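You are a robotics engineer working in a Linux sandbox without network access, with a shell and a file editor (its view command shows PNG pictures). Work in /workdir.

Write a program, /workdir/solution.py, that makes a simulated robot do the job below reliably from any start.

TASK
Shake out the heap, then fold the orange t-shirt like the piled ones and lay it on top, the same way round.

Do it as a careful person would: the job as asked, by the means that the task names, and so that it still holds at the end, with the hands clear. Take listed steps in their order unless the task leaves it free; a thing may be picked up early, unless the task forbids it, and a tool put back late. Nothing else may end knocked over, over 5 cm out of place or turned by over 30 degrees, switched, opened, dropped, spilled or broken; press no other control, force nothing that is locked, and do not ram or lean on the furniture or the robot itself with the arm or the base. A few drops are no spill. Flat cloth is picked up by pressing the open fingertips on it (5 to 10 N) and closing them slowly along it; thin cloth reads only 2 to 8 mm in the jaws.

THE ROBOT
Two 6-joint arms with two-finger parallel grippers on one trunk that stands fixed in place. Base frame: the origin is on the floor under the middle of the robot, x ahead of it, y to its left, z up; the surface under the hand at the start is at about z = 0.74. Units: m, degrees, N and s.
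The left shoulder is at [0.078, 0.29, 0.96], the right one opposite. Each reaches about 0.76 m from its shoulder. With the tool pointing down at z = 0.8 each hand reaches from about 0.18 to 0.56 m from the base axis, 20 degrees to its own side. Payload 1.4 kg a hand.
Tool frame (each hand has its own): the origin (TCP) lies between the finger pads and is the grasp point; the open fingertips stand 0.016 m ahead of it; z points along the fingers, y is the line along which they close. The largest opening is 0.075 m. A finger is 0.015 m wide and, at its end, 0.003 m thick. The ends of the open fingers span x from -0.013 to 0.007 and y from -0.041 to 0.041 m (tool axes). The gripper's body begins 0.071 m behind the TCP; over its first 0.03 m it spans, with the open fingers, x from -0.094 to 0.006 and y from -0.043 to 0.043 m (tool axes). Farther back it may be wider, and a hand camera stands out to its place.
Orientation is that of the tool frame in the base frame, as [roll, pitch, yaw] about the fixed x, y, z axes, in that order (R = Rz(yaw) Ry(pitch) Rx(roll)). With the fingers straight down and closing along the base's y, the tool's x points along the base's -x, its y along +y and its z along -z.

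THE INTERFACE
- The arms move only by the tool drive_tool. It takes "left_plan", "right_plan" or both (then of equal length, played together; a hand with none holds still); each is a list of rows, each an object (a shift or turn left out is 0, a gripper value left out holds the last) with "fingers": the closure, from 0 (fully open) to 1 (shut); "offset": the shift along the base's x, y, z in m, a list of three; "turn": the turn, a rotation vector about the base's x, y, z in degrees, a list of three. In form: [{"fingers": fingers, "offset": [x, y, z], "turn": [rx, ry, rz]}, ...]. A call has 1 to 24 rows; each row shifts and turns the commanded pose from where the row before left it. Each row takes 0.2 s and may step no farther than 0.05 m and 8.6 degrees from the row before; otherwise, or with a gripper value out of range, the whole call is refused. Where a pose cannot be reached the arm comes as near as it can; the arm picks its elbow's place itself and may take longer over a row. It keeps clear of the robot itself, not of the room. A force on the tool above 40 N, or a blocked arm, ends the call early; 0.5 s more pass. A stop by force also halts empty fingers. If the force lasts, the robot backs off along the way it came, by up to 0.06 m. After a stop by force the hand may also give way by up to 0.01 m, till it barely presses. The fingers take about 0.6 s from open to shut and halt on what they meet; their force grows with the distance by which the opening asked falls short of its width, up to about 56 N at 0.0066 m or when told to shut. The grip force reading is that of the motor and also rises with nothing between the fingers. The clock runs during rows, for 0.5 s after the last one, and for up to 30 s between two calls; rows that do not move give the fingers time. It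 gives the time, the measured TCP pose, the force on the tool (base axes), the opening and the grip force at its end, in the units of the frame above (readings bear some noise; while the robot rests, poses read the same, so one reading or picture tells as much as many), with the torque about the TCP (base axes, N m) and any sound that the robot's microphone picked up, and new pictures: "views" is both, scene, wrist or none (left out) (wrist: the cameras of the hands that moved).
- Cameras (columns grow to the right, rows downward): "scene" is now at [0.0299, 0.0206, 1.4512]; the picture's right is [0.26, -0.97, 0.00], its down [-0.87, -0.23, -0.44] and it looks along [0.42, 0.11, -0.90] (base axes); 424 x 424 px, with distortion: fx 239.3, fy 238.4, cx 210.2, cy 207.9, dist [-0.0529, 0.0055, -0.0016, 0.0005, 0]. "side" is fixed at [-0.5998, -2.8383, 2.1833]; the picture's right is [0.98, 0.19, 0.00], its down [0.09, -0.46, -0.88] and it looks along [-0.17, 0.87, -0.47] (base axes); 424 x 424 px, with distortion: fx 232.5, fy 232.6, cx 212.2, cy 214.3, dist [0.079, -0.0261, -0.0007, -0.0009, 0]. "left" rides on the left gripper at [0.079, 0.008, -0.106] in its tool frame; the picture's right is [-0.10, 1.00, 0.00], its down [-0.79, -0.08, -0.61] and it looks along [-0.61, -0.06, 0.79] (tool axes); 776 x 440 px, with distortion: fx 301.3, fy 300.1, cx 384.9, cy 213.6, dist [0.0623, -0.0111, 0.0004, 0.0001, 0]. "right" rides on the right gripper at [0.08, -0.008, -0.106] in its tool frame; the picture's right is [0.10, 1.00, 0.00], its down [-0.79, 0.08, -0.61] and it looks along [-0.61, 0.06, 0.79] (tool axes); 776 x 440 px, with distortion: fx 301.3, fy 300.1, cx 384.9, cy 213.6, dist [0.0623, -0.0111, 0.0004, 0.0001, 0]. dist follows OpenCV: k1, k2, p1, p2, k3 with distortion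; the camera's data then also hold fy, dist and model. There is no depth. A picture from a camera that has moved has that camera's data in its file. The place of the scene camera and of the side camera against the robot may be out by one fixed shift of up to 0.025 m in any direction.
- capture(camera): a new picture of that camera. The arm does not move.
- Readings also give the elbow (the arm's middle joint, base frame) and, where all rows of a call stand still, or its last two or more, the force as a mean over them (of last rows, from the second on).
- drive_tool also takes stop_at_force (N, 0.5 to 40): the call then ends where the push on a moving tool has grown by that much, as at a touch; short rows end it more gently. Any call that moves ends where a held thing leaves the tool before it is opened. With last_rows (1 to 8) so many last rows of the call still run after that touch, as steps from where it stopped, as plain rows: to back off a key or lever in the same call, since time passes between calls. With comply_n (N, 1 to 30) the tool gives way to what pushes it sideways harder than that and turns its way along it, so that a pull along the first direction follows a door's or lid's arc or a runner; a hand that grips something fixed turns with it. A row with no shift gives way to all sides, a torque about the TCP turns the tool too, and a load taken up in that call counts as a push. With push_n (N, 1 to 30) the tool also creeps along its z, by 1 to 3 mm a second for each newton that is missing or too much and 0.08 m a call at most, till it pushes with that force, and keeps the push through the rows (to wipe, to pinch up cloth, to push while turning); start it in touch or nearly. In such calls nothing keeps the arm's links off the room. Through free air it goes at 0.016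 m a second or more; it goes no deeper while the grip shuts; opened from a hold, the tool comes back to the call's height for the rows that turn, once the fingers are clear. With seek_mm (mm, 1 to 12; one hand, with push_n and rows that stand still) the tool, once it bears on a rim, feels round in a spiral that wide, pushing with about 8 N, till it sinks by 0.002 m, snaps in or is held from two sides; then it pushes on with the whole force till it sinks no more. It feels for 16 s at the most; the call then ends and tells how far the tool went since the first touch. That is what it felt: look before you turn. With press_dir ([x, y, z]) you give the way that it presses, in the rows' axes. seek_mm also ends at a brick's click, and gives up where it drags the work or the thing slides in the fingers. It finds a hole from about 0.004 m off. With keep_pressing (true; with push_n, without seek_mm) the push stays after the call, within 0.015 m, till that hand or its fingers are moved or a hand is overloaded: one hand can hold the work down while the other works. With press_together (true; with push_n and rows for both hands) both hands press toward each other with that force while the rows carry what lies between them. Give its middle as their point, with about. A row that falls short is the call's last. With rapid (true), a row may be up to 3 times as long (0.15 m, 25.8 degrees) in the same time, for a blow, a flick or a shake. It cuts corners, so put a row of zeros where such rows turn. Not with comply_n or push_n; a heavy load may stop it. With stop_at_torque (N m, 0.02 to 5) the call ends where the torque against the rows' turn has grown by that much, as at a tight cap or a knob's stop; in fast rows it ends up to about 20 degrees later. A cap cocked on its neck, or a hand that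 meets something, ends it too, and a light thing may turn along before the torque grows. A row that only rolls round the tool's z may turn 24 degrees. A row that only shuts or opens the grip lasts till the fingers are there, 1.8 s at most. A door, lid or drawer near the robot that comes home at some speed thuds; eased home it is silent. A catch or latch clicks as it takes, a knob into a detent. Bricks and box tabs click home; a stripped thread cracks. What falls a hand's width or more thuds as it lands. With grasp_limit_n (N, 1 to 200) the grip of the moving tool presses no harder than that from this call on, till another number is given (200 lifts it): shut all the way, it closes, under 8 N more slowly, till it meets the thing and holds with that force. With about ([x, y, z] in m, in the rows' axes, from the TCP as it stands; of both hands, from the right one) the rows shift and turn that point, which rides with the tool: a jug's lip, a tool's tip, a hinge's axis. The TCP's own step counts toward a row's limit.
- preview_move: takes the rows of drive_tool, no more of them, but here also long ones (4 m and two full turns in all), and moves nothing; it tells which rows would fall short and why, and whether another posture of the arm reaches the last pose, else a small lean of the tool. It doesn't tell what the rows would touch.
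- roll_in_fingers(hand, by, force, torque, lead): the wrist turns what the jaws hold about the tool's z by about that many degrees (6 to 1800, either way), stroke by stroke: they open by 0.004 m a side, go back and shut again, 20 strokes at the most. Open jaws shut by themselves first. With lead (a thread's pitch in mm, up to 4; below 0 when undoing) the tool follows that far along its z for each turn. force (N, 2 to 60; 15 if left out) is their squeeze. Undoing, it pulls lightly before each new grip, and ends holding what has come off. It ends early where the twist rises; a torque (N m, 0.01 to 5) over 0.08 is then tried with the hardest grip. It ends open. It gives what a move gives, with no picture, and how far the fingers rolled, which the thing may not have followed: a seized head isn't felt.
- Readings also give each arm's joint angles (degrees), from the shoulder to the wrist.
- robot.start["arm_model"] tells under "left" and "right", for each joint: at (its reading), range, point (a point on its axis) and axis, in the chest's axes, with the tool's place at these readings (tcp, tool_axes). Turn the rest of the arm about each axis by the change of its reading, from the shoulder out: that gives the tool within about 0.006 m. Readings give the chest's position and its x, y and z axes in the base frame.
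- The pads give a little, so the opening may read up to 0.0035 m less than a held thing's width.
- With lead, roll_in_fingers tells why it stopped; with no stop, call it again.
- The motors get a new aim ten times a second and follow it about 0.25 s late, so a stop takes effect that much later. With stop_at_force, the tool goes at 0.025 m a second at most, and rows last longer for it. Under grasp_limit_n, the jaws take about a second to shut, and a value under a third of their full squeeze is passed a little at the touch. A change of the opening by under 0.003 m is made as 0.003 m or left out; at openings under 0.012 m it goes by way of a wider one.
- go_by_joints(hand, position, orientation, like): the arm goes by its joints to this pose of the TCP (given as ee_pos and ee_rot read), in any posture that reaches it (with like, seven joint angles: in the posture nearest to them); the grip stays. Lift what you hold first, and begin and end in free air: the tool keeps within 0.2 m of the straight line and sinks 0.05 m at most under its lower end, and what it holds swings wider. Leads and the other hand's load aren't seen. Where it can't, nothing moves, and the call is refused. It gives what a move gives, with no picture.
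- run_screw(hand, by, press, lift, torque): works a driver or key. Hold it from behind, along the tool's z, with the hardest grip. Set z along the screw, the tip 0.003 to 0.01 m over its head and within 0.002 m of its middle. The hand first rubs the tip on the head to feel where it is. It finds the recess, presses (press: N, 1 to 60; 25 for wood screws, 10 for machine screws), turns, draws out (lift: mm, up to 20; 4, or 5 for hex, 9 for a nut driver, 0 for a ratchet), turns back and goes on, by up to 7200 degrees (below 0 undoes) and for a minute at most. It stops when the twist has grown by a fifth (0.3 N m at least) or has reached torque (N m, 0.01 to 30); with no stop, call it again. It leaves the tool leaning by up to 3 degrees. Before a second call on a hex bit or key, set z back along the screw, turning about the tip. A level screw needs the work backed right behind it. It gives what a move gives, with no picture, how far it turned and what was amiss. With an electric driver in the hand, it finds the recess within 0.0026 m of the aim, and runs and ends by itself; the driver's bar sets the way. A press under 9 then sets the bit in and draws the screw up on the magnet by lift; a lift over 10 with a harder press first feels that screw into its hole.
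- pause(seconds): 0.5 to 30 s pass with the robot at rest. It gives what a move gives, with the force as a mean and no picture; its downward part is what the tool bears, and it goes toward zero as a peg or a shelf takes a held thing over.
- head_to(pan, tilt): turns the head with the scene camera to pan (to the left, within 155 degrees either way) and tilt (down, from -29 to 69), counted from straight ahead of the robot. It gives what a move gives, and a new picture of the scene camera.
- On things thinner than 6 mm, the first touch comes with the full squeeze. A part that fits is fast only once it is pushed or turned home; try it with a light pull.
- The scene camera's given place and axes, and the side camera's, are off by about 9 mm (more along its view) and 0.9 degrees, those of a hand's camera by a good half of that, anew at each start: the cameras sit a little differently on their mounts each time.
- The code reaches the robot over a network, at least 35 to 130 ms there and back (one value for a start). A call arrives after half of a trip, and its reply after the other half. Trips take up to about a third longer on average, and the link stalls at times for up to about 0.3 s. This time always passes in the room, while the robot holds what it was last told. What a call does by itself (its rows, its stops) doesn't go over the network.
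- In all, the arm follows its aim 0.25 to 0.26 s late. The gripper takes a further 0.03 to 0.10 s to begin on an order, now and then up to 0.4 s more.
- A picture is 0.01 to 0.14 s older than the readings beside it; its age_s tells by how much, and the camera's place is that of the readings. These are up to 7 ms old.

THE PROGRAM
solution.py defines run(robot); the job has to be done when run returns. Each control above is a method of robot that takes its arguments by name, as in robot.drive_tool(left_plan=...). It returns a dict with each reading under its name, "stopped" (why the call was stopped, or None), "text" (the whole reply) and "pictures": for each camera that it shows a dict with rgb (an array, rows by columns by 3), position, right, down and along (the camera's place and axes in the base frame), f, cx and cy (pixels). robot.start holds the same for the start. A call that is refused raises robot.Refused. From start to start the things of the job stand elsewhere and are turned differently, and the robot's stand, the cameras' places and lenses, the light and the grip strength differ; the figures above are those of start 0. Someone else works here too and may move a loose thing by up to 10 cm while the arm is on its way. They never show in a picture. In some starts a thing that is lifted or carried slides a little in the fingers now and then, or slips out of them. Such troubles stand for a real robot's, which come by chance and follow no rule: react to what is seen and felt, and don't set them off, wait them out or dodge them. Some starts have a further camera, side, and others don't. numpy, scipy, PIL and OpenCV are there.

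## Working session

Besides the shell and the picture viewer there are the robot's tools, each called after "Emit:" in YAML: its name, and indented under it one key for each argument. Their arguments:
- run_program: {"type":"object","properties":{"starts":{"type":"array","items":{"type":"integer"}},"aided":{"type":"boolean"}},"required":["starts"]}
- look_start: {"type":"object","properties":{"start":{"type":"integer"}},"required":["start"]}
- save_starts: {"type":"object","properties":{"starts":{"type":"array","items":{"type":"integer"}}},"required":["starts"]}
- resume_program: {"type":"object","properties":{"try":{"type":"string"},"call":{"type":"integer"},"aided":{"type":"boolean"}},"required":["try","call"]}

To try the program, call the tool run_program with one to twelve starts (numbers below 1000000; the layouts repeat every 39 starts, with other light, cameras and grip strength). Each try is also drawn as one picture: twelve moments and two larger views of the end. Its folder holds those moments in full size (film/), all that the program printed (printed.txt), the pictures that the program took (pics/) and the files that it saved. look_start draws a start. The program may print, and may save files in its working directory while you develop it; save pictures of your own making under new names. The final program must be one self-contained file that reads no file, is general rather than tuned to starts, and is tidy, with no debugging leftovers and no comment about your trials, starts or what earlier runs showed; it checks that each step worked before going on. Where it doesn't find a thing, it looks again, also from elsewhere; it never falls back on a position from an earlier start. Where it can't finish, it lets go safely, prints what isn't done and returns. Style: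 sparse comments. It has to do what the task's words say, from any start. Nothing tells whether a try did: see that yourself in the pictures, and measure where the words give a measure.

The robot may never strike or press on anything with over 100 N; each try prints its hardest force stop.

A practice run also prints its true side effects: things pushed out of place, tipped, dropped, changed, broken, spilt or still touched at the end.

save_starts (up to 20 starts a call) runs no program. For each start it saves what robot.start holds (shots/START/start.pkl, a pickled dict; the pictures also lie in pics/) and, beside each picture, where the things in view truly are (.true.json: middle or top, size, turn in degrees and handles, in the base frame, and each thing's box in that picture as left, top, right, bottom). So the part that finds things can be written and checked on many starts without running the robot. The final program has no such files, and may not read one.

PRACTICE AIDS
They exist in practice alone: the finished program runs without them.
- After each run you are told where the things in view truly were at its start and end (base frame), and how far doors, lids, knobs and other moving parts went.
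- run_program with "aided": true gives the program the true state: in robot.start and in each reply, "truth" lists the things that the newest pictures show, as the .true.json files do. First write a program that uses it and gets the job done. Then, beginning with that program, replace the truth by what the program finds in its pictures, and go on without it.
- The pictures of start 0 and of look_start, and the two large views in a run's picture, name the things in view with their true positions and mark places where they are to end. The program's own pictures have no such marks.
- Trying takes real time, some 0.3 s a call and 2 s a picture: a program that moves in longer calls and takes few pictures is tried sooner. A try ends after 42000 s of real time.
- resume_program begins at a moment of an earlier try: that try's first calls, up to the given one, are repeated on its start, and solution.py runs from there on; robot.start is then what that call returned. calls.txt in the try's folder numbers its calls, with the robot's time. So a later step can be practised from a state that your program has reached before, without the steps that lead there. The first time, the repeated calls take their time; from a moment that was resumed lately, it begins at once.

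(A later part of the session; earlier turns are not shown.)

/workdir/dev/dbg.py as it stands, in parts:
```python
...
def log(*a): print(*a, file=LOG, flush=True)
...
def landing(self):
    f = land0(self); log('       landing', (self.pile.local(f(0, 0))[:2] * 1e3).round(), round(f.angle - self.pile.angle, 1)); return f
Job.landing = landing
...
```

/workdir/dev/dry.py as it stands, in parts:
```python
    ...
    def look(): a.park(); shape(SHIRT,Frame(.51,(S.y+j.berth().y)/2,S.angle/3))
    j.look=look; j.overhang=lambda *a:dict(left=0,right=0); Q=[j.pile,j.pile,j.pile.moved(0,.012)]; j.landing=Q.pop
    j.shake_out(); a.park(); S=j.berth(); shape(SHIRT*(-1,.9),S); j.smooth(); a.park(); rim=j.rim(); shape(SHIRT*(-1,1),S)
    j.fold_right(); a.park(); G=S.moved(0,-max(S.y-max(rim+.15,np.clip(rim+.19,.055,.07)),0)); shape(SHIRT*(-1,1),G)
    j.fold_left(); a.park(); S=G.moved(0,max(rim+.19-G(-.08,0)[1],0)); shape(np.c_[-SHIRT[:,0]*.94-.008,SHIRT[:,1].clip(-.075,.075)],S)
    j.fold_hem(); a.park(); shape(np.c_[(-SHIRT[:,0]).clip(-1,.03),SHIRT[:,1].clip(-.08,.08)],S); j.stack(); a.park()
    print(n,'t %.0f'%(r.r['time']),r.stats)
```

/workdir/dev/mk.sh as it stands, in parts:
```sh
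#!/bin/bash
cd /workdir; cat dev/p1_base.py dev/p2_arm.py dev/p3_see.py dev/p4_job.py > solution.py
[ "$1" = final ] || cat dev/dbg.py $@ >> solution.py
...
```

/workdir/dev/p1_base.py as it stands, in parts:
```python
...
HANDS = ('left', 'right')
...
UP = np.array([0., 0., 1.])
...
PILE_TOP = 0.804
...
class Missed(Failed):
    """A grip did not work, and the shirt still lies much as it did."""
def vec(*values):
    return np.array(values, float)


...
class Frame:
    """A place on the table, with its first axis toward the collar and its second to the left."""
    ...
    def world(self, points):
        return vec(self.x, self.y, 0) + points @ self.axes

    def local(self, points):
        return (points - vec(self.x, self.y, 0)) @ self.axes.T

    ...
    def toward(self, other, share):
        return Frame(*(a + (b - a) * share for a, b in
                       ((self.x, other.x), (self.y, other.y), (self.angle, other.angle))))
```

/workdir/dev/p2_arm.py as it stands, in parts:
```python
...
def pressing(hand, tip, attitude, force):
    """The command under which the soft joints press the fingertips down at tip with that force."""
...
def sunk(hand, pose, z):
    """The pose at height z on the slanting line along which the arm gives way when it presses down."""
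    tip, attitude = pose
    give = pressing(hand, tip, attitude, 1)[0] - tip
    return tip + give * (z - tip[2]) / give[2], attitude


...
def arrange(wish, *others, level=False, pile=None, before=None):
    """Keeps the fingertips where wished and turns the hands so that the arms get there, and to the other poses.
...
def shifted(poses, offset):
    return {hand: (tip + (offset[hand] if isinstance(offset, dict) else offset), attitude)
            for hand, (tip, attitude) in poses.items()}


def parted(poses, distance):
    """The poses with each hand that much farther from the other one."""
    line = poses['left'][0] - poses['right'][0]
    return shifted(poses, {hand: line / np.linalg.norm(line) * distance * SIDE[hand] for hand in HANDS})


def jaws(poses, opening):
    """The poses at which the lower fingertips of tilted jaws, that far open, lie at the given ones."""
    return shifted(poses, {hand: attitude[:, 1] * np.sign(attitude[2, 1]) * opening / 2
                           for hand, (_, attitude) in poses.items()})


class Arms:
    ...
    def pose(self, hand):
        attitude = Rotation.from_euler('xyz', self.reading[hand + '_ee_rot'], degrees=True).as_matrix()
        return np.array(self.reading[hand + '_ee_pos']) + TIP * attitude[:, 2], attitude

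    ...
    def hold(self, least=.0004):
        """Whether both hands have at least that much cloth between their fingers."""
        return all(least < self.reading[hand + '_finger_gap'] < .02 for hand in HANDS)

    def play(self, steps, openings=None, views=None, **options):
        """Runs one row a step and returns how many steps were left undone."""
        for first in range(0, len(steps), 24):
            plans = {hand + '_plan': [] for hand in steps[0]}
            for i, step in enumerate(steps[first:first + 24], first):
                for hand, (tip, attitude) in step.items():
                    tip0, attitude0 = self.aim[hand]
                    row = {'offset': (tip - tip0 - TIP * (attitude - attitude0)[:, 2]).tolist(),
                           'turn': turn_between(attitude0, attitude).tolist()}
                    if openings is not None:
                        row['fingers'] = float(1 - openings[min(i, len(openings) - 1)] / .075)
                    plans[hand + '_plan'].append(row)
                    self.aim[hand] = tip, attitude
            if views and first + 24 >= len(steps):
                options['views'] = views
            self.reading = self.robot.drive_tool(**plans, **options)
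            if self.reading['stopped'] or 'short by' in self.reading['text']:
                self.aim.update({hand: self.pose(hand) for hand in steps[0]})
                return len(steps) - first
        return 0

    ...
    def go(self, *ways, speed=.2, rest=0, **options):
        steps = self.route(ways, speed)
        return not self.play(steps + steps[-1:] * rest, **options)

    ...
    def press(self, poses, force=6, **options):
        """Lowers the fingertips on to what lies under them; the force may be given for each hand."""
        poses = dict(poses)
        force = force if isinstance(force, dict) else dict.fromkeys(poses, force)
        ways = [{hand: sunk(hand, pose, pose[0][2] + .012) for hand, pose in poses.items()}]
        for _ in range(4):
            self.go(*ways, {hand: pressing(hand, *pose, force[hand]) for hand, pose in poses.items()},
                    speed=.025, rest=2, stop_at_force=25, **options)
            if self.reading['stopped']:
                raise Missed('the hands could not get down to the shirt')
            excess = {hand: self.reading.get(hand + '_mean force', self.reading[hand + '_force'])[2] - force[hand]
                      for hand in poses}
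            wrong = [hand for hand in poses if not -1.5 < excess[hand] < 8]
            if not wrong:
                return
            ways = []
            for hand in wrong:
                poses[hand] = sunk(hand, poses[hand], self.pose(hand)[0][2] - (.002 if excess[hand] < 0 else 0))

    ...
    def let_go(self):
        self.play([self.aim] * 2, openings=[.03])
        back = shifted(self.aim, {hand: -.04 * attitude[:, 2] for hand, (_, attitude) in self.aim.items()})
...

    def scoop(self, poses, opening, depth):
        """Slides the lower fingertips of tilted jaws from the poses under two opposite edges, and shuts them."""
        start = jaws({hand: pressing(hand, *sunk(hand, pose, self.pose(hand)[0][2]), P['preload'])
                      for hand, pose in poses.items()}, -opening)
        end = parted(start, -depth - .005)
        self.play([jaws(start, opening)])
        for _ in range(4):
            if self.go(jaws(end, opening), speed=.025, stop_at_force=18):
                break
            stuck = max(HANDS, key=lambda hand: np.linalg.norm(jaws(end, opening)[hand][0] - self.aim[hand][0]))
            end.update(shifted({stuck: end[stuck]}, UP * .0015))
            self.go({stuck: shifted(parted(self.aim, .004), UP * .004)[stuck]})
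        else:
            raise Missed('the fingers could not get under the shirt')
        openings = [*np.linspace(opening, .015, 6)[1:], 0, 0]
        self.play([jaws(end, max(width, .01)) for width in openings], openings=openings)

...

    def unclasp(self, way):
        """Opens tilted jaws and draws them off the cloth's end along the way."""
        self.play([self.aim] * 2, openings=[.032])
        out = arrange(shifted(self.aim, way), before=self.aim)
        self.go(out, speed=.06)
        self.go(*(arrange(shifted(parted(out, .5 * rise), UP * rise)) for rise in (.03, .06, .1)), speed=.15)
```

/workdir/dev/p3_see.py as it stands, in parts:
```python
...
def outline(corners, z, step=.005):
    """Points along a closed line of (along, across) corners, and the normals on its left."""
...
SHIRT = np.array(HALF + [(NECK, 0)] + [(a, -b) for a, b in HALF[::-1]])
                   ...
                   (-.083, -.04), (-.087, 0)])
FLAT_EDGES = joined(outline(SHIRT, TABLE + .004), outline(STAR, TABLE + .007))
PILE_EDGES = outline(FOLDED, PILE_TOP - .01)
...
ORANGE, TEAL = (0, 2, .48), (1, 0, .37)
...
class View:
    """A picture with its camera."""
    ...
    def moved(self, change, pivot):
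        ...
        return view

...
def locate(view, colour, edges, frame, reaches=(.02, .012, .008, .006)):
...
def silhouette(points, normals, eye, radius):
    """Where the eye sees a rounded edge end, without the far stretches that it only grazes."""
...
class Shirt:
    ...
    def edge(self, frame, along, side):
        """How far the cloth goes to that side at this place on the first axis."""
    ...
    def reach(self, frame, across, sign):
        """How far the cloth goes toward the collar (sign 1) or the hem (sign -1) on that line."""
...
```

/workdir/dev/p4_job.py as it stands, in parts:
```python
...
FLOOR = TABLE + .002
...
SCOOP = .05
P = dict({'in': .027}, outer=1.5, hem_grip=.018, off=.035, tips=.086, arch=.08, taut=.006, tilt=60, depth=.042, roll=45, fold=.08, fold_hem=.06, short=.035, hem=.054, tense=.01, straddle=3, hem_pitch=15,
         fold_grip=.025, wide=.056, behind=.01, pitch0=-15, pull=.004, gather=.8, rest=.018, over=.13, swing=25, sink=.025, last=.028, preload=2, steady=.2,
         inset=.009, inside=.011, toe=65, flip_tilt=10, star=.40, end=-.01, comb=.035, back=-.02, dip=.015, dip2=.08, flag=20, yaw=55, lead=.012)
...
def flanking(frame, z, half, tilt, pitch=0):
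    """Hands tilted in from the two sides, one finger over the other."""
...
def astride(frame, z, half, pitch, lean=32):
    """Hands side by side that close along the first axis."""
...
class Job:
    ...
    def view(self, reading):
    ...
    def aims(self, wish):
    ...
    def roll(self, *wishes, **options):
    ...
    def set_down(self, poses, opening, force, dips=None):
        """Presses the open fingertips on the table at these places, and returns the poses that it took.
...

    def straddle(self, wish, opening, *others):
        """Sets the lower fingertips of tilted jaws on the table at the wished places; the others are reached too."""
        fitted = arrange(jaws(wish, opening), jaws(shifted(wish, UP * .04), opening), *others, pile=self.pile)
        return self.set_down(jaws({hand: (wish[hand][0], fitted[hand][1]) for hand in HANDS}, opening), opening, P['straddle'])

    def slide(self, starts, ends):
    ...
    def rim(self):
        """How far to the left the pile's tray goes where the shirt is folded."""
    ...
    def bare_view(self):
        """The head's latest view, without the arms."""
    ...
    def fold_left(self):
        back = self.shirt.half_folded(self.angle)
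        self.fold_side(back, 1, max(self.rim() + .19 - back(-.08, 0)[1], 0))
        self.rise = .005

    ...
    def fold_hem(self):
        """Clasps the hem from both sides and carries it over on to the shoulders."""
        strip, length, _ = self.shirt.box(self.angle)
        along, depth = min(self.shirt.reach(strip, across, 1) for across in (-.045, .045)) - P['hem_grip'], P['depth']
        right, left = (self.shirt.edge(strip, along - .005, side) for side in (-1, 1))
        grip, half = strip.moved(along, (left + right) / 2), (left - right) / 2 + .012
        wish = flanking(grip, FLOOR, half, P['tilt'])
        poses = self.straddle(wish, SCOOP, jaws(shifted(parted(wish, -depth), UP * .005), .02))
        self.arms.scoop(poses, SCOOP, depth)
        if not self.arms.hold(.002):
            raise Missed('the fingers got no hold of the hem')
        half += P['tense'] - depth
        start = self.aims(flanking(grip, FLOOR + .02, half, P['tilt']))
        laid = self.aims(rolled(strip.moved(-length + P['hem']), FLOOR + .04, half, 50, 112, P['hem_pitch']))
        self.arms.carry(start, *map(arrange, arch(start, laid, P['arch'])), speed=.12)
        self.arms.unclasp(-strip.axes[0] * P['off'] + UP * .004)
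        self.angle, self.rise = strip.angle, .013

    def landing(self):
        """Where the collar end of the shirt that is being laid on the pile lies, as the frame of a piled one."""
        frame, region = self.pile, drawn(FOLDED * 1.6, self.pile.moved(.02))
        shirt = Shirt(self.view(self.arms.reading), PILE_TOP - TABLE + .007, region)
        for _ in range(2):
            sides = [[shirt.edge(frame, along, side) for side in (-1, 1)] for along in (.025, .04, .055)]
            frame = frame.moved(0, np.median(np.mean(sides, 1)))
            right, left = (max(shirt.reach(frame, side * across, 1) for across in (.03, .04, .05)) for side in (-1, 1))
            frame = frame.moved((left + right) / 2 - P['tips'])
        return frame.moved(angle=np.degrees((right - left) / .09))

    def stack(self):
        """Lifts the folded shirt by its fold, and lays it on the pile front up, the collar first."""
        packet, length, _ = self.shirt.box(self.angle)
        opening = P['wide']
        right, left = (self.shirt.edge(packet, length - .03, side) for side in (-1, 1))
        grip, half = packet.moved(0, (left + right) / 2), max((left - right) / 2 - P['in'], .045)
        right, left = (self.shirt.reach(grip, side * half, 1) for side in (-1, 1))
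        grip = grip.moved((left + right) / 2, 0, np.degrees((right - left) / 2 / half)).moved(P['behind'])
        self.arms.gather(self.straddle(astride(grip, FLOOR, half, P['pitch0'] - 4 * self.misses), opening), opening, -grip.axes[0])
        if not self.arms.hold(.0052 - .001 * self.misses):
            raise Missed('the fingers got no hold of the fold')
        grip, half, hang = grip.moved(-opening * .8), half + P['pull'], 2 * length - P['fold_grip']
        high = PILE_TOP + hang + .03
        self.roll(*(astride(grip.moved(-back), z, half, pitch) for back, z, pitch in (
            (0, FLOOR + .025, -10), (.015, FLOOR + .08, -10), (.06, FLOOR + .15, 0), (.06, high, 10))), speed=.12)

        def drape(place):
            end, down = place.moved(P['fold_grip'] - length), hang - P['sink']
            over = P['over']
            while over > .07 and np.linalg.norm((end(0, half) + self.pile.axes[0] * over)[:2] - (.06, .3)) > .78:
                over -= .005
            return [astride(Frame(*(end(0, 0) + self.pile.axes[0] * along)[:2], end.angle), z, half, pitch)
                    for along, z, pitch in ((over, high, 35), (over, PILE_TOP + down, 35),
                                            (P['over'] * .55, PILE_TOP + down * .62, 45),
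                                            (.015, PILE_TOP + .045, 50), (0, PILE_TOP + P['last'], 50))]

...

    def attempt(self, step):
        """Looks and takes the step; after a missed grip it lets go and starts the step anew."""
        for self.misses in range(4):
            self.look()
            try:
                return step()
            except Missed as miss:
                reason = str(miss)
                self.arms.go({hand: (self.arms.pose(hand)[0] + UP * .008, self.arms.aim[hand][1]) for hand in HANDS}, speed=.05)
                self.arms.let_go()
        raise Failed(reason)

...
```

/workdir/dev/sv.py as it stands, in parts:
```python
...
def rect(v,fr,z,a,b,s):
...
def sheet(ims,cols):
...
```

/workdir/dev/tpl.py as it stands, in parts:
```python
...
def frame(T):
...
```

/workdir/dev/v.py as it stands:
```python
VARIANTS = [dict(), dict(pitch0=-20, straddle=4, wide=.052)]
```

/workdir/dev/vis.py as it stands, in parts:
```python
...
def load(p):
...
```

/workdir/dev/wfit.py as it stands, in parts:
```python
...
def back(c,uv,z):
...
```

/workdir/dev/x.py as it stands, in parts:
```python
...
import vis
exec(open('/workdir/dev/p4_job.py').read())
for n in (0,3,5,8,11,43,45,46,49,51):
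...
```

View /workdir/m.png

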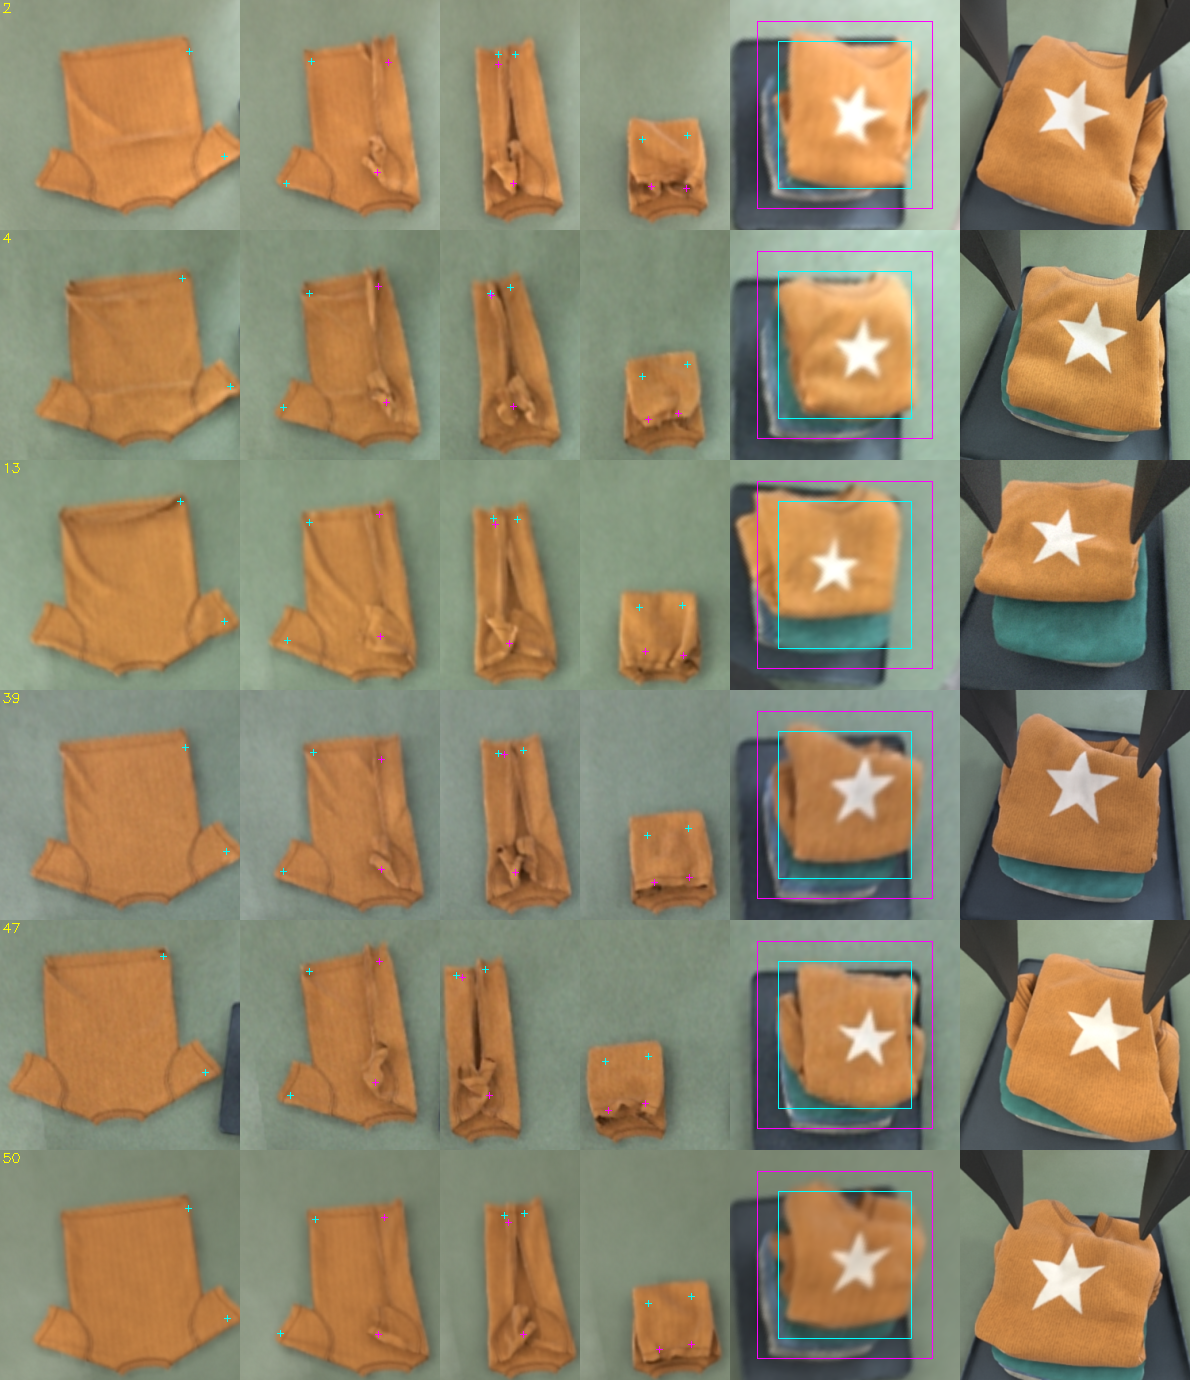

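```bash
cd /workdir; cat dev/an.py; echo; cat dev/t3.py; echo; grep -n "stack\|landing" runs/049_start2/log.txt | cut -c1-220 | tail -22; ls runs/049_start2/pics | tail -30 | tr '\n' ' '
```

```text
# an.py dirs : true angles at each landing
import sys,re,numpy as np,ast
sys.path.insert(0,'/workdir/dev'); from sv import *
def ang(v): return np.degrees(np.arctan2(v[1],v[0]))
for d in sys.argv[1:]:
    L=open(d+'/log.txt').read().split('\n')
    ps=re.findall(r'pile \((\S+) (\S+) (\S+)\) corners',"\n".join(L)); p=Frame(*map(float,ps[-1])); pe=Frame(*map(float,re.findall(r'see: pile \((\S+) (\S+) (\S+)\)',"\n".join(L))[-1]))
    s='%-3s pe %3d |'%(d.split('start')[-1],pe.angle-p.angle)
    for i,l in enumerate(L):
        if (('stack>roll' in l or 'stack>carry' in l) or 'closeup>park' in l) and i+1<len(L) and ' T c' in L[i+1]:
            pts=[np.array(m.split(),float) for m in re.findall(r'\| [lr] \[([^\]]*)\]',l)]
            if 'closeup' not in l and pts[0][2]>.87: continue
            T=L[i+1]; c=p.local(np.array(ast.literal_eval(T.split('corners ')[-1])))[:,:2]
            c=c[np.argsort(c[:,0])]; n=c[:2][np.argsort(c[:2,1])]; f=c[2:][np.argsort(c[2:,1])]
            nk=p.local(np.array(ast.literal_eval(re.search(r'neck (\[.*?\])',T).group(1))))[:2]
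            s+=' %s fold %3d col %3d ax %3d'%('END' if 'closeup' in l else 'h%3d'%(ang(pts[0]-pts[1])-90-p.angle),ang(n[1]-n[0])-90,ang(f[1]-f[0])-90,ang(nk-n.mean(0)))
            if 'landing' in L[i+2]: s+=' v%s'%L[i+2].split()[-1]
            s+=' |'
    print(s)

exec(''.join(open(f'/workdir/dev/{n}.py').read() for n in('p1_base','p2_arm','p3_see','p4_job')))
np.set_printoptions(precision=2,suppress=True,linewidth=200)
def show(t,wish,f): print(t,*['%s d%s j%s'%(h[0],(wish[h][1].T@turn_between(wish[h][1],f[h][1])).round(),Posture(h,*f[h]).joints.round()) for h in HANDS],'gap %.3f'%gaps(*(Posture(h,*f[h]).balls[None] for h in HANDS))[0,0],'low',Posture('right',*f['right']).balls[BULKY].round(3).tolist())
pile=Frame(.368,-.177,-10); rim=max(pile(x - pile.x, .115)[1] for x in (.36, .46)); print(rim)
for m in (.2,.17,.155):
    S=Frame(.418,rim+m,5)
    wish=rolled(S.moved(-.13+.054),FLOOR+.04,.026,50,112,15); show('laid %.3f'%m,wish,arrange(wish,pile=pile))
    wish=astride(S.moved(.068),FLOOR,.046,-15); show('gath %.3f'%m,wish,arrange(jaws(wish,.056),jaws(shifted(wish,UP*.04),.056),level=True,pile=pile))
    wish=astride(S.moved(.04),FLOOR,.046,-15); show('gat2 %.3f'%m,wish,arrange(jaws(wish,.056),jaws(shifted(wish,UP*.04),.056),level=True,pile=pile))

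128:070 stack>straddle>set_down>set_down>travel t=186/2196 | l [0.447 0.132 0.861] e[2 0 1] F[-4  0  0] g0.0315 | r [ 0.443 -0.014  0.859] e[-2 -2  0] F[-9 -1 -1] g0.0315
129:071 stack>straddle>set_down>set_down t=187/2197 | l [0.448 0.108 0.802] e[3 1 4] F[3 0 1] g0.0555 | r [0.445 0.01  0.801] e[ 0 -2  3] F[-4 -1  1] g0.0559
130:072 stack>straddle>set_down>set_down>press t=191/2288 | l [0.448 0.106 0.752] e[ 6 -5 12] F[5 0 6] g0.0555 | r [0.445 0.012 0.751] e[ 4  6 17] F[2 0 6] g0.0555
134:073 stack>straddle>set_down>set_down t=192/2318 | l [0.439 0.108 0.781] e[-1 -1 -8] F[ 6 -1 -1] g0.0555 | r [0.442 0.012 0.778] e[ -4  -2 -10] F[-3 -1 -1] g0.0559
135:074 stack>straddle>set_down>set_down>press t=196/2389 | l [0.442 0.108 0.752] e[ 6 -5 10] F[4 0 5] g0.0555 | r [0.446 0.013 0.751] e[ 5  6 17] F[0 0 6] g0.0555
139:075 stack>gather                 t=199/2478 | l [0.43  0.106 0.751] e[ 7 -5 11] F[4 0 4] g0.0072 | r [0.439 0.016 0.748] e[10  2 13] F[ 2 -2  4] g0.0065
140:076 stack>roll>carry             t=202/2617 | l [0.36  0.11  0.996] e[-2 -3 -7] F[ 3 -3 -1] g0.0068 | r [0.366 0.013 1.002] e[-2 -1 -9] F[5 2 0] g0.0065
142:077 stack>roll>carry             t=206/2736 | l [ 0.468 -0.197  1.008] e[-4 -6  5] F[ 4 -5  2] g0.0068 | r [ 0.507 -0.281  1.008] e[-6  2 -2] F[-8  5 -3] g0.0065
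144:078 stack>roll>carry             t=210/2901 | l [ 0.349 -0.245  0.842] e[-2 -7  9] F[ 0 -3  0] g0.0068 | r [ 0.387 -0.329  0.842] e[-4  1  2] F[-1  3  3] g0.0065
146:       landing [ 5. -7.] -15.5
147:079 stack>roll>carry             t=217/3132 | l [ 0.407 -0.221  0.898] e[-1 -4  4] F[-1  7  0] g0.0068 | r [ 0.455 -0.303  0.899] e[-4  2 -2] F[ 3 -2  0] g0.0065
149:080 stack>roll>carry             t=218/3209 | l [ 0.341 -0.247  0.842] e[-1 -4  9] F[-1  6  0] g0.0068 | r [ 0.389 -0.329  0.844] e[-4  2  3] F[-1  3  2] g0.0065
151:       landing [ 8. -5.] -4.9
152:081 stack>roll>carry             t=220/3255 | l [ 0.335 -0.245  0.837] e[ 2 -4  3] F[ 3 -8  1] g0.0068 | r [ 0.38  -0.326  0.838] e[-4  2 -2] F[ 2  0 -1] g0.0065
154:       landing [ 7. -3.] -6.3
155:082 stack>roll>carry             t=221/3299 | l [ 0.329 -0.244  0.834] e[ 4 -3  1] F[ 4 -9  0] g0.0068 | r [ 0.372 -0.325  0.836] e[-4  4 -4] F[ 3 -2 -2] g0.0065
157:083 stack>let_go                 t=222/3338 | l [ 0.329 -0.243  0.834] e[ 4 -2  0] F[ 2 -6 -1] g0.0300 | r [ 0.373 -0.327  0.837] e[-3  2 -3] F[ 3 -2 -2] g0.0304
158:084 stack>let_go                 t=224/3383 | l [ 0.285 -0.202  0.915] e[  0   2 -11] F[ 1  0 -2] g0.0300 | r [ 0.371 -0.38   0.929] e[-3  2 -4] F[ 3 -3 -1] g0.0304
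098_right.json 098_right.png 098_scene.json 098_scene.png 099_left.json 099_left.png 099_right.json 099_right.png 099_scene.json 099_scene.png 100_scene.json 100_scene.png 101_left.json 101_left.png 101_right.json 101_right.png 101_scene.json 101_scene.png 102_scene.json 102_scene.png 103_scene.json 103_scene.png 104_scene.json 104_scene.png 108_right.json 108_right.png 109_right.json 109_right.png 111_scene.json 111_scene.png 
```

```bash
cd /workdir; cat dev/ld.py; cat dev/l1.py; head -c 600 runs/049_start2/calls.txt; echo; cat runs/049_start2/pics/101_scene.json | head -c 900
```

```text
# ld.py idx dirs : scene pictures (from the end) in the pile's frame
import sys,glob,re,pickle,os
sys.path.insert(0,'/workdir/dev'); from sv import *
import vis
ims=[]
for d in sys.argv[2:]:
  if not os.path.exists(d+'/cam.pkl'): continue
  for i in eval(sys.argv[1]+','):
    sh,tw=pickle.load(open(d+'/cam.pkl','rb')); v=View(vis.load(sorted(glob.glob(d+'/pics/*_scene.png'))[i])); v.position=v.position+sh; v.axes=v.axes@tw
    fr=Frame(*map(float,re.findall(r'see: pile \(([^)]*)\)',open(d+'/log.txt').read())[-1].split()))
    s=.3/200; im=rect(v,fr,.825,(-.15,.15),(-.15,.15),s)[:200,:200].copy()
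    cv2.rectangle(im,(int((.15-.0815)/s),int((.15-.089)/s)),(int((.15+.0815)/s),int((.15+.089)/s)),(0,255,255),1)
    cv2.putText(im,d.split('start')[-1],(2,12),0,.45,(255,255,0),1); ims.append(im)
sheet(ims,6)
# l1.py dirs : the first landing as the head sees it
import sys,glob,re,pickle,os
sys.path.insert(0,'/workdir/dev'); from sv import *
import vis
ims=[]
for d in sys.argv[1:]:
  if not os.path.exists(d+'/cam.pkl'): continue
  both=[f for f in sorted(glob.glob(d+'/pics/*_scene.png'))]
  L=open(d+'/log.txt').read(); k=L.count('landing'); n=len(re.findall('stack>roll',L[L.index('landing'):]))
  fs=both[:-1]; 
  # pictures after the first landing: one for each later call that showed the scene
  later=len(re.findall(r'stack>roll[^\n]*\n +T c',L[L.index('landing'):]))
  f=fs[-1-later]
  sh,tw=pickle.load(open(d+'/cam.pkl','rb')); v=View(vis.load(f)); v.position=v.position+sh; v.axes=v.axes@tw
  fr=Frame(*map(float,re.findall(r'see: pile \(([^)]*)\)',L)[-1].split()))
  s=.3/200; im=rect(v,fr,.825,(-.15,.15),(-.15,.15),s)[:200,:200].copy()
  cv2.rectangle(im,(int((.15-.0815)/s),int((.15-.089)/s)),(int((.15+.0815)/s),int((.15+.089)/s)),(0,255,255),1)
  cv2.putText(im,d.split('start')[-1],(2,12),0,.45,(255,255,0),1); ims.append(im)
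sheet(ims,6)
1 3.8 s drive_tool
2 5.3 s head_to
3 8.9 s drive_tool
4 11.0 s drive_tool
5 13.6 s drive_tool
6 13.7 s capture
7 19.1 s drive_tool
8 20.3 s drive_tool
9 23.9 s drive_tool
10 24.9 s drive_tool
11 28.1 s drive_tool
12 31.0 s drive_tool
13 34.8 s drive_tool
14 37.2 s drive_tool
15 39.1 s drive_tool
16 44.4 s drive_tool
17 45.6 s drive_tool
18 48.2 s drive_tool
19 52.2 s drive_tool
20 52.2 s capture
21 56.3 s drive_tool
22 57.3 s drive_tool
23 60.3 s drive_tool
24 63.1 s drive_tool
25 64.9 s drive_tool
26 68.1 s drive_tool
27 68.2 s capture
28 73.0 s drive_tool
29 74.2 s drive_tool
30 79.0 s drive
{"position": [0.0352, -0.0113, 1.4539], "right": [-0.1371, -0.9906, 0.0], "down": [-0.875, 0.1211, -0.4688], "along": [0.4643, -0.0643, -0.8833], "f": 233.0, "cx": 210.2, "cy": 207.9, "fy": 232.1, "dist": [-0.0529, 0.0055, -0.0016, 0.0005, 0], "model": "radial", "age_s": 0.043}
```

```bash
cd /workdir; python3 dev/l1.py runs/049_start* runs/048_start*
```

```text
(no output)
```

View /workdir/m.png

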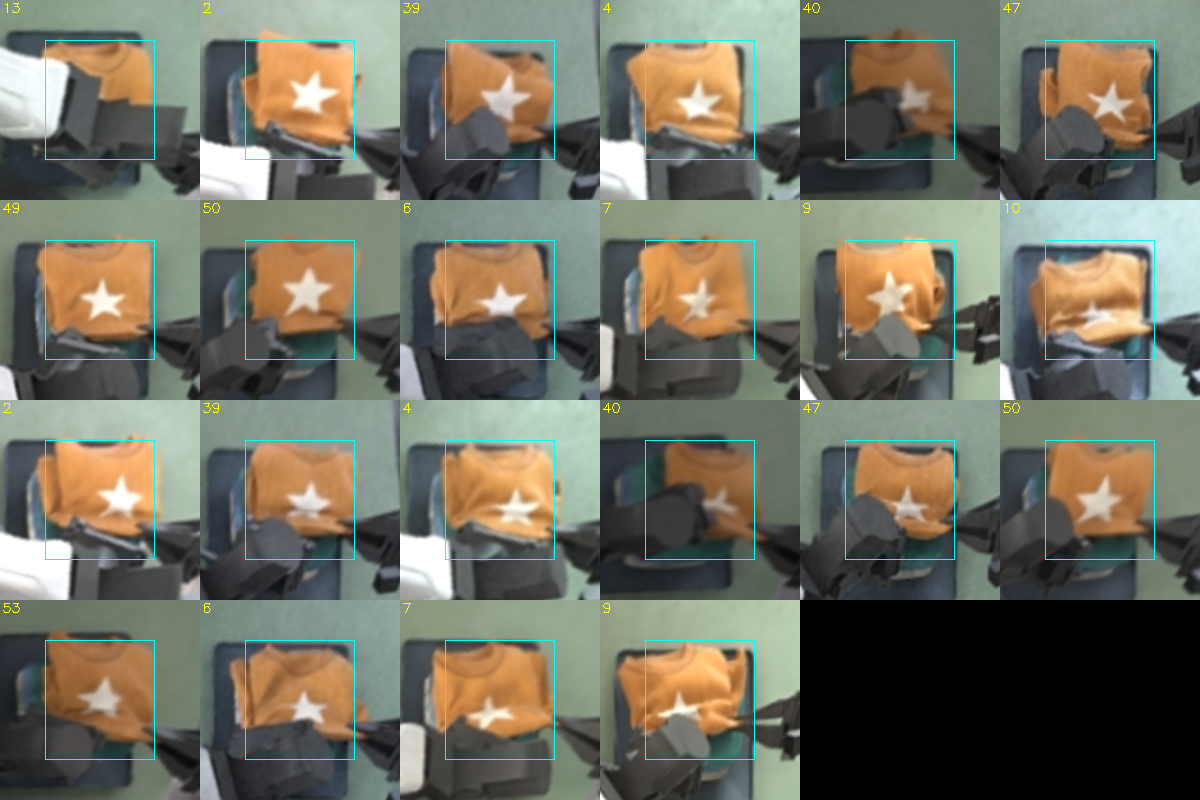

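```bash
cd /workdir; cat > dev/le.py <<'E'
# le.py dirs : landing estimator against truth
import sys,glob,re,pickle,os,ast
sys.path.insert(0,'/workdir/dev'); from sv import *
import vis
END=np.array([(.0,.075),(.055,.075),(.072,.068),(.086,.045),(.08,.025),(.077,0),(.08,-.025),(.086,-.045),(.072,-.068),(.055,-.075),(.0,-.075)])
pts,nr=outline(END,PILE_TOP+.016); keep=pts[:,0]>.005; EDG=pts[keep],nr[keep]
ims=[];R=[]
for d in sys.argv[1:]:
  if not os.path.exists(d+'/cam.pkl'): continue
  fs=sorted(glob.glob(d+'/pics/*_scene.png'))[:-1]
  L=open(d+'/log.txt').read()
  later=len(re.findall(r'stack>roll[^\n]*\n +T c',L[L.index('landing'):]))
  f=fs[-1-later]
  sh,tw=pickle.load(open(d+'/cam.pkl','rb')); v=View(vis.load(f)); v.position=v.position+sh; v.axes=v.axes@tw
  fr=Frame(*map(float,re.findall(r'see: pile \(([^)]*)\)',L)[-1].split()))
  T=L[:L.index('landing')].split('\n')[-2]; p=Frame(*map(float,re.findall(r'pile \(([^)]*)\)',T)[-1].split()))
  hs=[np.array(m.split(),float) for m in re.findall(r'\| [lr] \[([^\]]*)\]',L[:L.index('landing')].split('\n')[-3])]
  nk=p.local(np.array(ast.literal_eval(re.search(r'neck (\[.*?\])',T).group(1))))
  c=p.local(np.array(ast.literal_eval(T.split('corners ')[-1])))[:,:2]; c=c[np.argsort(c[:,0])]; far=c[2:][np.argsort(c[2:,1])]; n=c[:2]
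  e=locate(v,ORANGE,silhouette(*EDG,fr.local(v.position),.012),fr,(.04,.03,.02,.012))
  m=fr.local(e(.077,0))[:2]*1e3; ang=lambda v:np.degrees(np.arctan2(v[1],v[0]))
  row=[*m,e.angle-fr.angle,*nk[:2]*1e3,*far.mean(0)*1e3,ang(far[1]-far[0])-90,ang(nk[:2]-n.mean(0)),*fr.local(np.mean(hs,0))[:2]*1e3,*n.mean(0)*1e3]
  R.append(row); print('%-12s est %4d %4d %4d | neck %4d %4d far %4d %4d col %3d ax %3d | hands %4d %4d near %4d %4d'%(d[5:],*row))
  s=.3/200; im=rect(v,fr,.82,(-.15,.15),(-.15,.15),s)[:200,:200].copy()
  for q in fr.local(e.world(EDG[0])): cv2.circle(im,(int((.15-q[1])/s),int((.15-q[0])/s)),0,(0,0,255),-1)
  cv2.putText(im,d.split('start')[-1],(2,12),0,.45,(255,255,0),1); ims.append(im)
sheet(ims,6); R=np.array(R)
for n,a,b in (('along',0,5),('alongN',0,3),('across',1,4),('acrossF',1,6),('col',2,7),('ax',2,8)): x=R[:,b]-R[:,a]; print(n,'median %.1f mad %.1f raw %.1f'%(np.median(x),1.48*np.median(abs(x-np.median(x))),1.48*np.median(abs(R[:,b]-np.median(R[:,b])))))
E
python3 dev/le.py runs/049_start* runs/048_start*
```

```text
049_start13  est   80    4    2 | neck   86    5 far   80    4 col   1 ax  -1 | hands  -42   -3 near  -59    7
049_start2   est   80  -17  -12 | neck   97  -37 far  106  -19 col -13 ax -14 | hands  -60    0 near  -59    2
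049_start39  est   66    2   -5 | neck   76   -3 far   77   -1 col -11 ax  -3 | hands  -54   -1 near  -59    3
049_start4   est   76   23    3 | neck   95   17 far   87   24 col  11 ax   5 | hands  -46   -4 near  -65    0
049_start40  est   93    0    3 | neck  105   13 far   96   -3 col   9 ax   6 | hands  -50    7 near  -49   -3
049_start47  est   78    0   -8 | neck   86  -37 far   82  -10 col -11 ax -11 | hands  -50   -5 near  -61   -7
049_start49  est   82   10    4 | neck   98    8 far   93    2 col   4 ax   4 | hands  -47    0 near  -63   -5
049_start50  est   84  -11   -3 | neck   38   -8 far   72   -6 col   2 ax  -9 | hands  -50    3 near  -50    5
049_start6   est   76   20   -1 | neck   94   10 far   89   14 col   4 ax   5 | hands  -45   -2 near  -57   -4
049_start7   est   86   13    3 | neck   94   21 far   91    4 col   3 ax   4 | hands  -47    7 near  -56    9
049_start9   est   76   25   10 | neck   96   28 far   97   20 col  -1 ax   6 | hands  -49    3 near  -57   10
048_start10  est   52   30   10 | neck   65   29 far   59    8 col   3 ax  12 | hands  -40   -1 near  -67    0
048_start2   est   78    7    0 | neck   95  -18 far  101  -10 col   2 ax  -4 | hands  -49    0 near  -51   -7
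048_start39  est   75   -8   -6 | neck   71  -10 far   81  -16 col  -4 ax  -5 | hands  -47   -3 near  -59    1
048_start4   est   72    4    0 | neck   85   -8 far   75    2 col   7 ax   2 | hands  -46  -13 near  -60  -15
048_start40  est   73  -22   -9 | neck   83  -32 far   81  -34 col -10 ax -10 | hands  -45    1 near  -54   -7
048_start47  est   70  -14   -7 | neck   79  -17 far   74  -12 col  -7 ax  -6 | hands  -33   -3 near  -52   -2
048_start50  est   77   -7   -9 | neck   62    1 far   73    0 col  -6 ax  -5 | hands  -47    7 near  -48   11
048_start53  est   88   -2   -3 | neck  100   -1 far  101  -21 col -13 ax  -3 | hands  -49    3 near  -51    8
048_start6   est   69    0   -3 | neck   84   -6 far   60   -1 col   0 ax   1 | hands  -47   -3 near  -59  -10
048_start7   est   76   27    5 | neck   78   45 far   79   17 col   0 ax  16 | hands  -43    0 near  -57    6
048_start9   est   73    7    0 | neck   75   59 far   62   27 col   7 ax  18 | hands  -50    7 near  -64   12
along median 5.7 mad 7.9 raw 12.9
alongN median 11.0 mad 7.6 raw 14.0
across median -2.3 mad 9.4 raw 22.6
acrossF median -5.0 mad 6.8 raw 14.8
col median 0.0 mad 6.3 raw 8.8
ax median 1.3 mad 3.7 raw 8.2
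```

View /workdir/m.png

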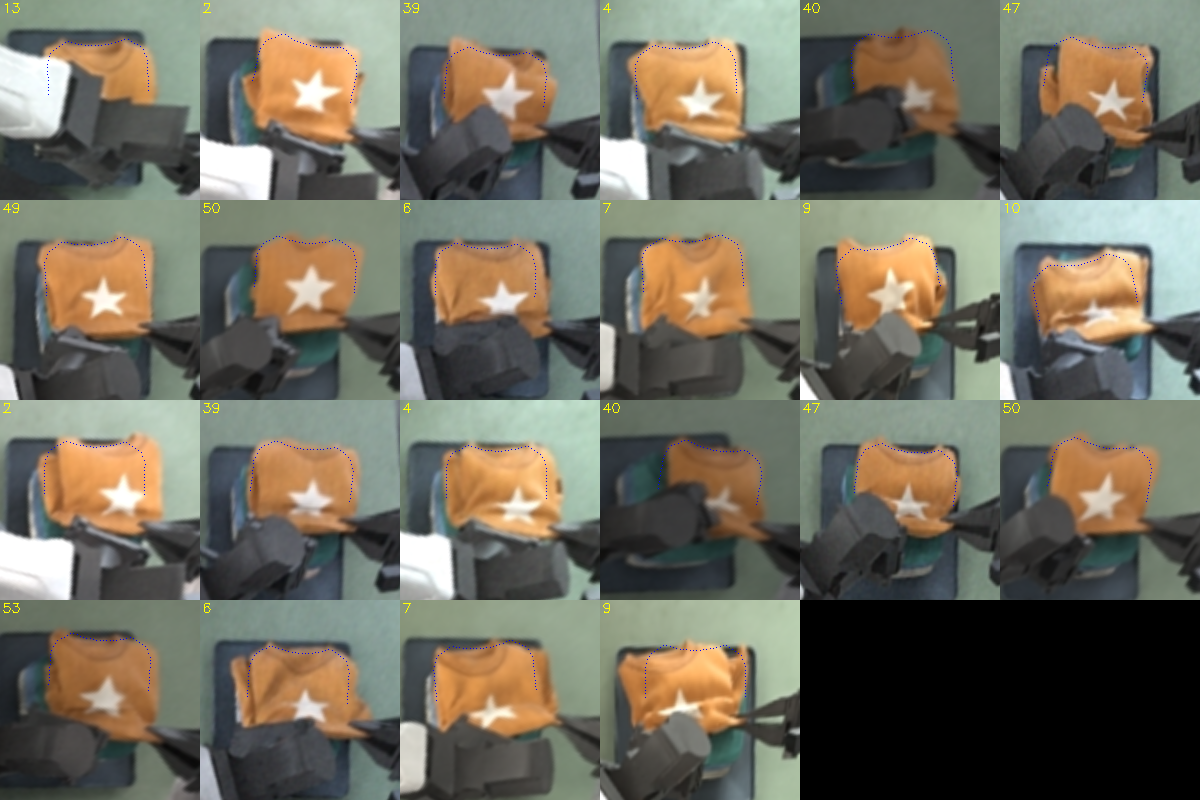

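```bash
cd /workdir/dev; python3 - <<'E'
import re
s=open('p2_arm.py').read()
a=s.index("    def scoop(self, poses, opening, depth):"); b=s.index("    def unclasp(self, way):")
s=s[:a]+'''    def grounded(self, poses, opening):
        """Eases tilted jaws that press on the table, and returns the poses of their lower fingertips."""
        self.play([{hand: pressing(hand, *sunk(hand, pose, self.pose(hand)[0][2]), 2) for hand, pose in poses.items()}])
        return jaws(self.aim, -opening)

    def wedge(self, end, opening):
        """Slides the lower fingertips of tilted jaws under the cloth to the end, and returns their poses."""
        for _ in range(4):
            if self.go(jaws(end, opening), speed=.025, stop_at_force=22):
                return end
            stuck = max(HANDS, key=lambda hand: np.linalg.norm(jaws(end, opening)[hand][0] - self.aim[hand][0]))
            end = {**end, **shifted({stuck: end[stuck]}, UP * .0015)}
            self.go({stuck: shifted(parted(self.aim, .004), UP * .004)[stuck]})
        raise Missed('the fingers could not get under the shirt')

    def gather(self, start, end, opening):
        """Shuts tilted jaws while their lower fingertips slide along the table from start to end."""
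        openings = [*np.linspace(opening, .015, 8)[1:], 0, 0]
        self.play([jaws(shifted(start, {hand: (end[hand][0] - start[hand][0]) * (opening - width) / (opening - .01)
                                        for hand in HANDS}), width) for width in np.maximum(openings, .01)],
                  openings=openings)

'''+s[b:]
s=s.replace('''            if self.reading['stopped']:
                raise Missed('the hands could not get down to the shirt')''','''            if self.reading['stopped'] or 'short by' in self.reading['text']:
                raise Missed('the hands could not get down to the shirt')''')
open('p2_arm.py','w').write(s)

s=open('p3_see.py').read()
s=s.replace('''FLAT_EDGES =''','''SHOULDER = [(0, .075), (.055, .075), (.072, .068), (.086, .045), (.08, .025)]
COLLAR_END = np.array(SHOULDER + [(.077, 0)] + [(a, -b) for a, b in SHOULDER[::-1]])
FLAT_EDGES =''')
open('p3_see.py','w').write(s)

s=open('p4_job.py').read()
s=s.replace('''    def straddle(self, wish, opening, *others):
        """Sets the lower fingertips of tilted jaws on the table at the wished places; the others are reached too."""
        fitted = arrange(jaws(wish, opening), jaws(shifted(wish, UP * .04), opening), *others, pile=self.pile)
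        return self.set_down(jaws({hand: (wish[hand][0], fitted[hand][1]) for hand in HANDS}, opening), opening, P['straddle'])
''','''    def straddle(self, wish, opening, *others, level=False):
        """Sets the lower fingertips of tilted jaws on the table at the wished places; the others are reached too."""
        fitted = arrange(jaws(wish, opening), jaws(shifted(wish, UP * .04), opening), *others, level=level,
                         pile=self.pile)
        poses = jaws({hand: (wish[hand][0], fitted[hand][1]) for hand in HANDS}, opening)
        return self.arms.grounded(self.set_down(poses, opening, 3), opening)
''')
s=s.replace("max(self.rim() + .19 - back(-.08, 0)[1], 0))","max(self.rim() + P['clear'] - back(-.08, 0)[1], 0))")
a=s.index("        along, depth = min(self.shirt.reach(strip"); b=s.index("        start = self.aims(flanking(grip, FLOOR + .02")
s=s[:a]+'''        along = min(self.shirt.reach(strip, across, 1) for across in (-.04, .04)) - P['hem_grip']
        right, left = (self.shirt.edge(strip, along - .005, side) for side in (-1, 1))
        grip, half = strip.moved(along, (left + right) / 2), (left - right) / 2 + .012
        wish, depth = flanking(grip, FLOOR, half, P['tilt']), half - P['clasp']
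        start = self.straddle(wish, SCOOP, jaws(shifted(parted(wish, -depth + .005), UP * .005), .02))
        under = self.arms.wedge(parted(start, .02 - depth), SCOOP)
        self.arms.gather(under, parted(under, -.02), SCOOP)
        if not self.arms.hold(.002):
            raise Missed('the fingers got no hold of the hem')
        half = P['clasp'] + P['tense']
'''+s[b:]
a=s.index("    def landing(self):"); b=s.index("    def stack(self):")
s=s[:a]+'''    def landing(self):
        """Where the neck of the shirt that is being laid on the pile lies, in the pile's frame."""
        view, (points, normals) = self.bare_view(), outline(COLLAR_END, PILE_TOP + .016)
        keep = points[:, 0] > .005
        edges = silhouette(points[keep], normals[keep], self.pile.local(view.position), .012)
        return self.pile.local(locate(view, ORANGE, edges, self.pile, (.04, .03, .02, .012))(.077, 0))[:2]

'''+s[b:]
s=s.replace('''        self.arms.gather(self.straddle(astride(grip, FLOOR, half, P['pitch0'] - 4 * self.misses), opening), opening, -grip.axes[0])
''','''        start = self.straddle(astride(grip, FLOOR, half, P['pitch0'] - 4 * self.misses), opening, level=True)
        self.arms.gather(start, shifted(start, -grip.axes[0] * .037), opening)
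''')
a=s.index("        def drape(place):"); b=s.index("    def attempt(self, step):")
s=s[:a]+'''        end, drop = self.pile.moved(P['rest'] + P['fold_grip'] - length), 2 * length - P['drop']
        ahead = next((a for a in np.arange(.14, .08, -.005) if np.linalg.norm(end(a, half)[:2] - (.06, .3)) < P['far']), .08)
        over = end.moved(ahead)
        self.roll(*(astride(grip.moved(-.06).toward(over, share), high, half, 10 + 25 * share)
                    for share in (.25, .5, .75, 1)), speed=.15)
        self.roll(*(astride(over.moved(-.14 * share), PILE_TOP + drop + (P['last'] - drop) * share, half, 35 + 15 * share)
                    for share in (0, .5, 1)), speed=.08, views='scene')
        self.landing()
        for tries_left in (2, 1, 0):
            self.roll(astride(end, PILE_TOP + P['last'], half, 50), speed=.04, views='scene')
            along, across = self.landing() - (.072, 0)
            if max(abs(along), abs(across)) < .008 or not tries_left:
                break
            end = end.moved(-.7 * np.clip(along, -.015, .015), -.15 * across, -np.clip(300 * across, -8, 8))
        self.arms.let_go()

'''+s[b:]
s=s.replace("depth=.042, ","clasp=.016, clear=.165, far=.775, drop=.007, ").replace("fold_hem=.06,","fold_hem=.05,").replace("tense=.01, straddle=3, ","tense=.013, ").replace("gather=.8, rest=.018, over=.13, swing=25, sink=.025, last=.028, preload=2, ","rest=.006, last=.028, ")
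open('p4_job.py','w').write(s)

s=open('dbg.py').read()
s=s.replace("log('       landing', (self.pile.local(f(0, 0))[:2] * 1e3).round(), round(f.angle - self.pile.angle, 1))","log('       landing', (f * 1e3).round())")
open('dbg.py','w').write(s)
s=open('dry.py').read()
s=s.replace("Q=[j.pile,j.pile,j.pile.moved(0,.012)]","Q=[vec(.072,0),vec(.072,0),vec(.06,.02*(-1)**n),vec(.072,0)]").replace("max(rim+.19-G(-.08,0)[1],0)","max(rim+P['clear']-G(-.08,0)[1],0)").replace("SHIRT[:,1].clip(-.075,.075)]","SHIRT[:,1].clip(-.06,.06)]").replace("clip(-1,.03),SHIRT[:,1].clip(-.08,.08)","clip(-1,.045),SHIRT[:,1].clip(-.075,.075)")
open('dry.py','w').write(s)
E
echo "VARIANTS = [dict(), dict(fold_hem=.042)]" > v.py; cd ..; time python3 dev/dry.py 0 1 2 3 4 5 6 7 8 9 10 11 12 13 14 15 16 17 18 19 2>&1 | cut -c1-420
```

```text
0 t 152 {}
1 t 151 {}
2 t 149 {}
3 t 166 {}
4 t 167 {'park:292>travel': {'slackl': -2}}
5 t 167 {}
6 t 165 {}
7 t 167 {}
8 t 152 {'fold_left:951>fold_side': {'gap': 24}}
9 t 168 {}
10 t 167 {}
11 t 168 {}
12 t 170 {}
13 t 167 {}
14 t 151 {}
15 t 166 {}
16 t 167 {}
17 t 167 {}
18 t 167 {}
19 t 166 {}
real	2m28.675s
user	2m8.642s
sys	0m19.052s
```

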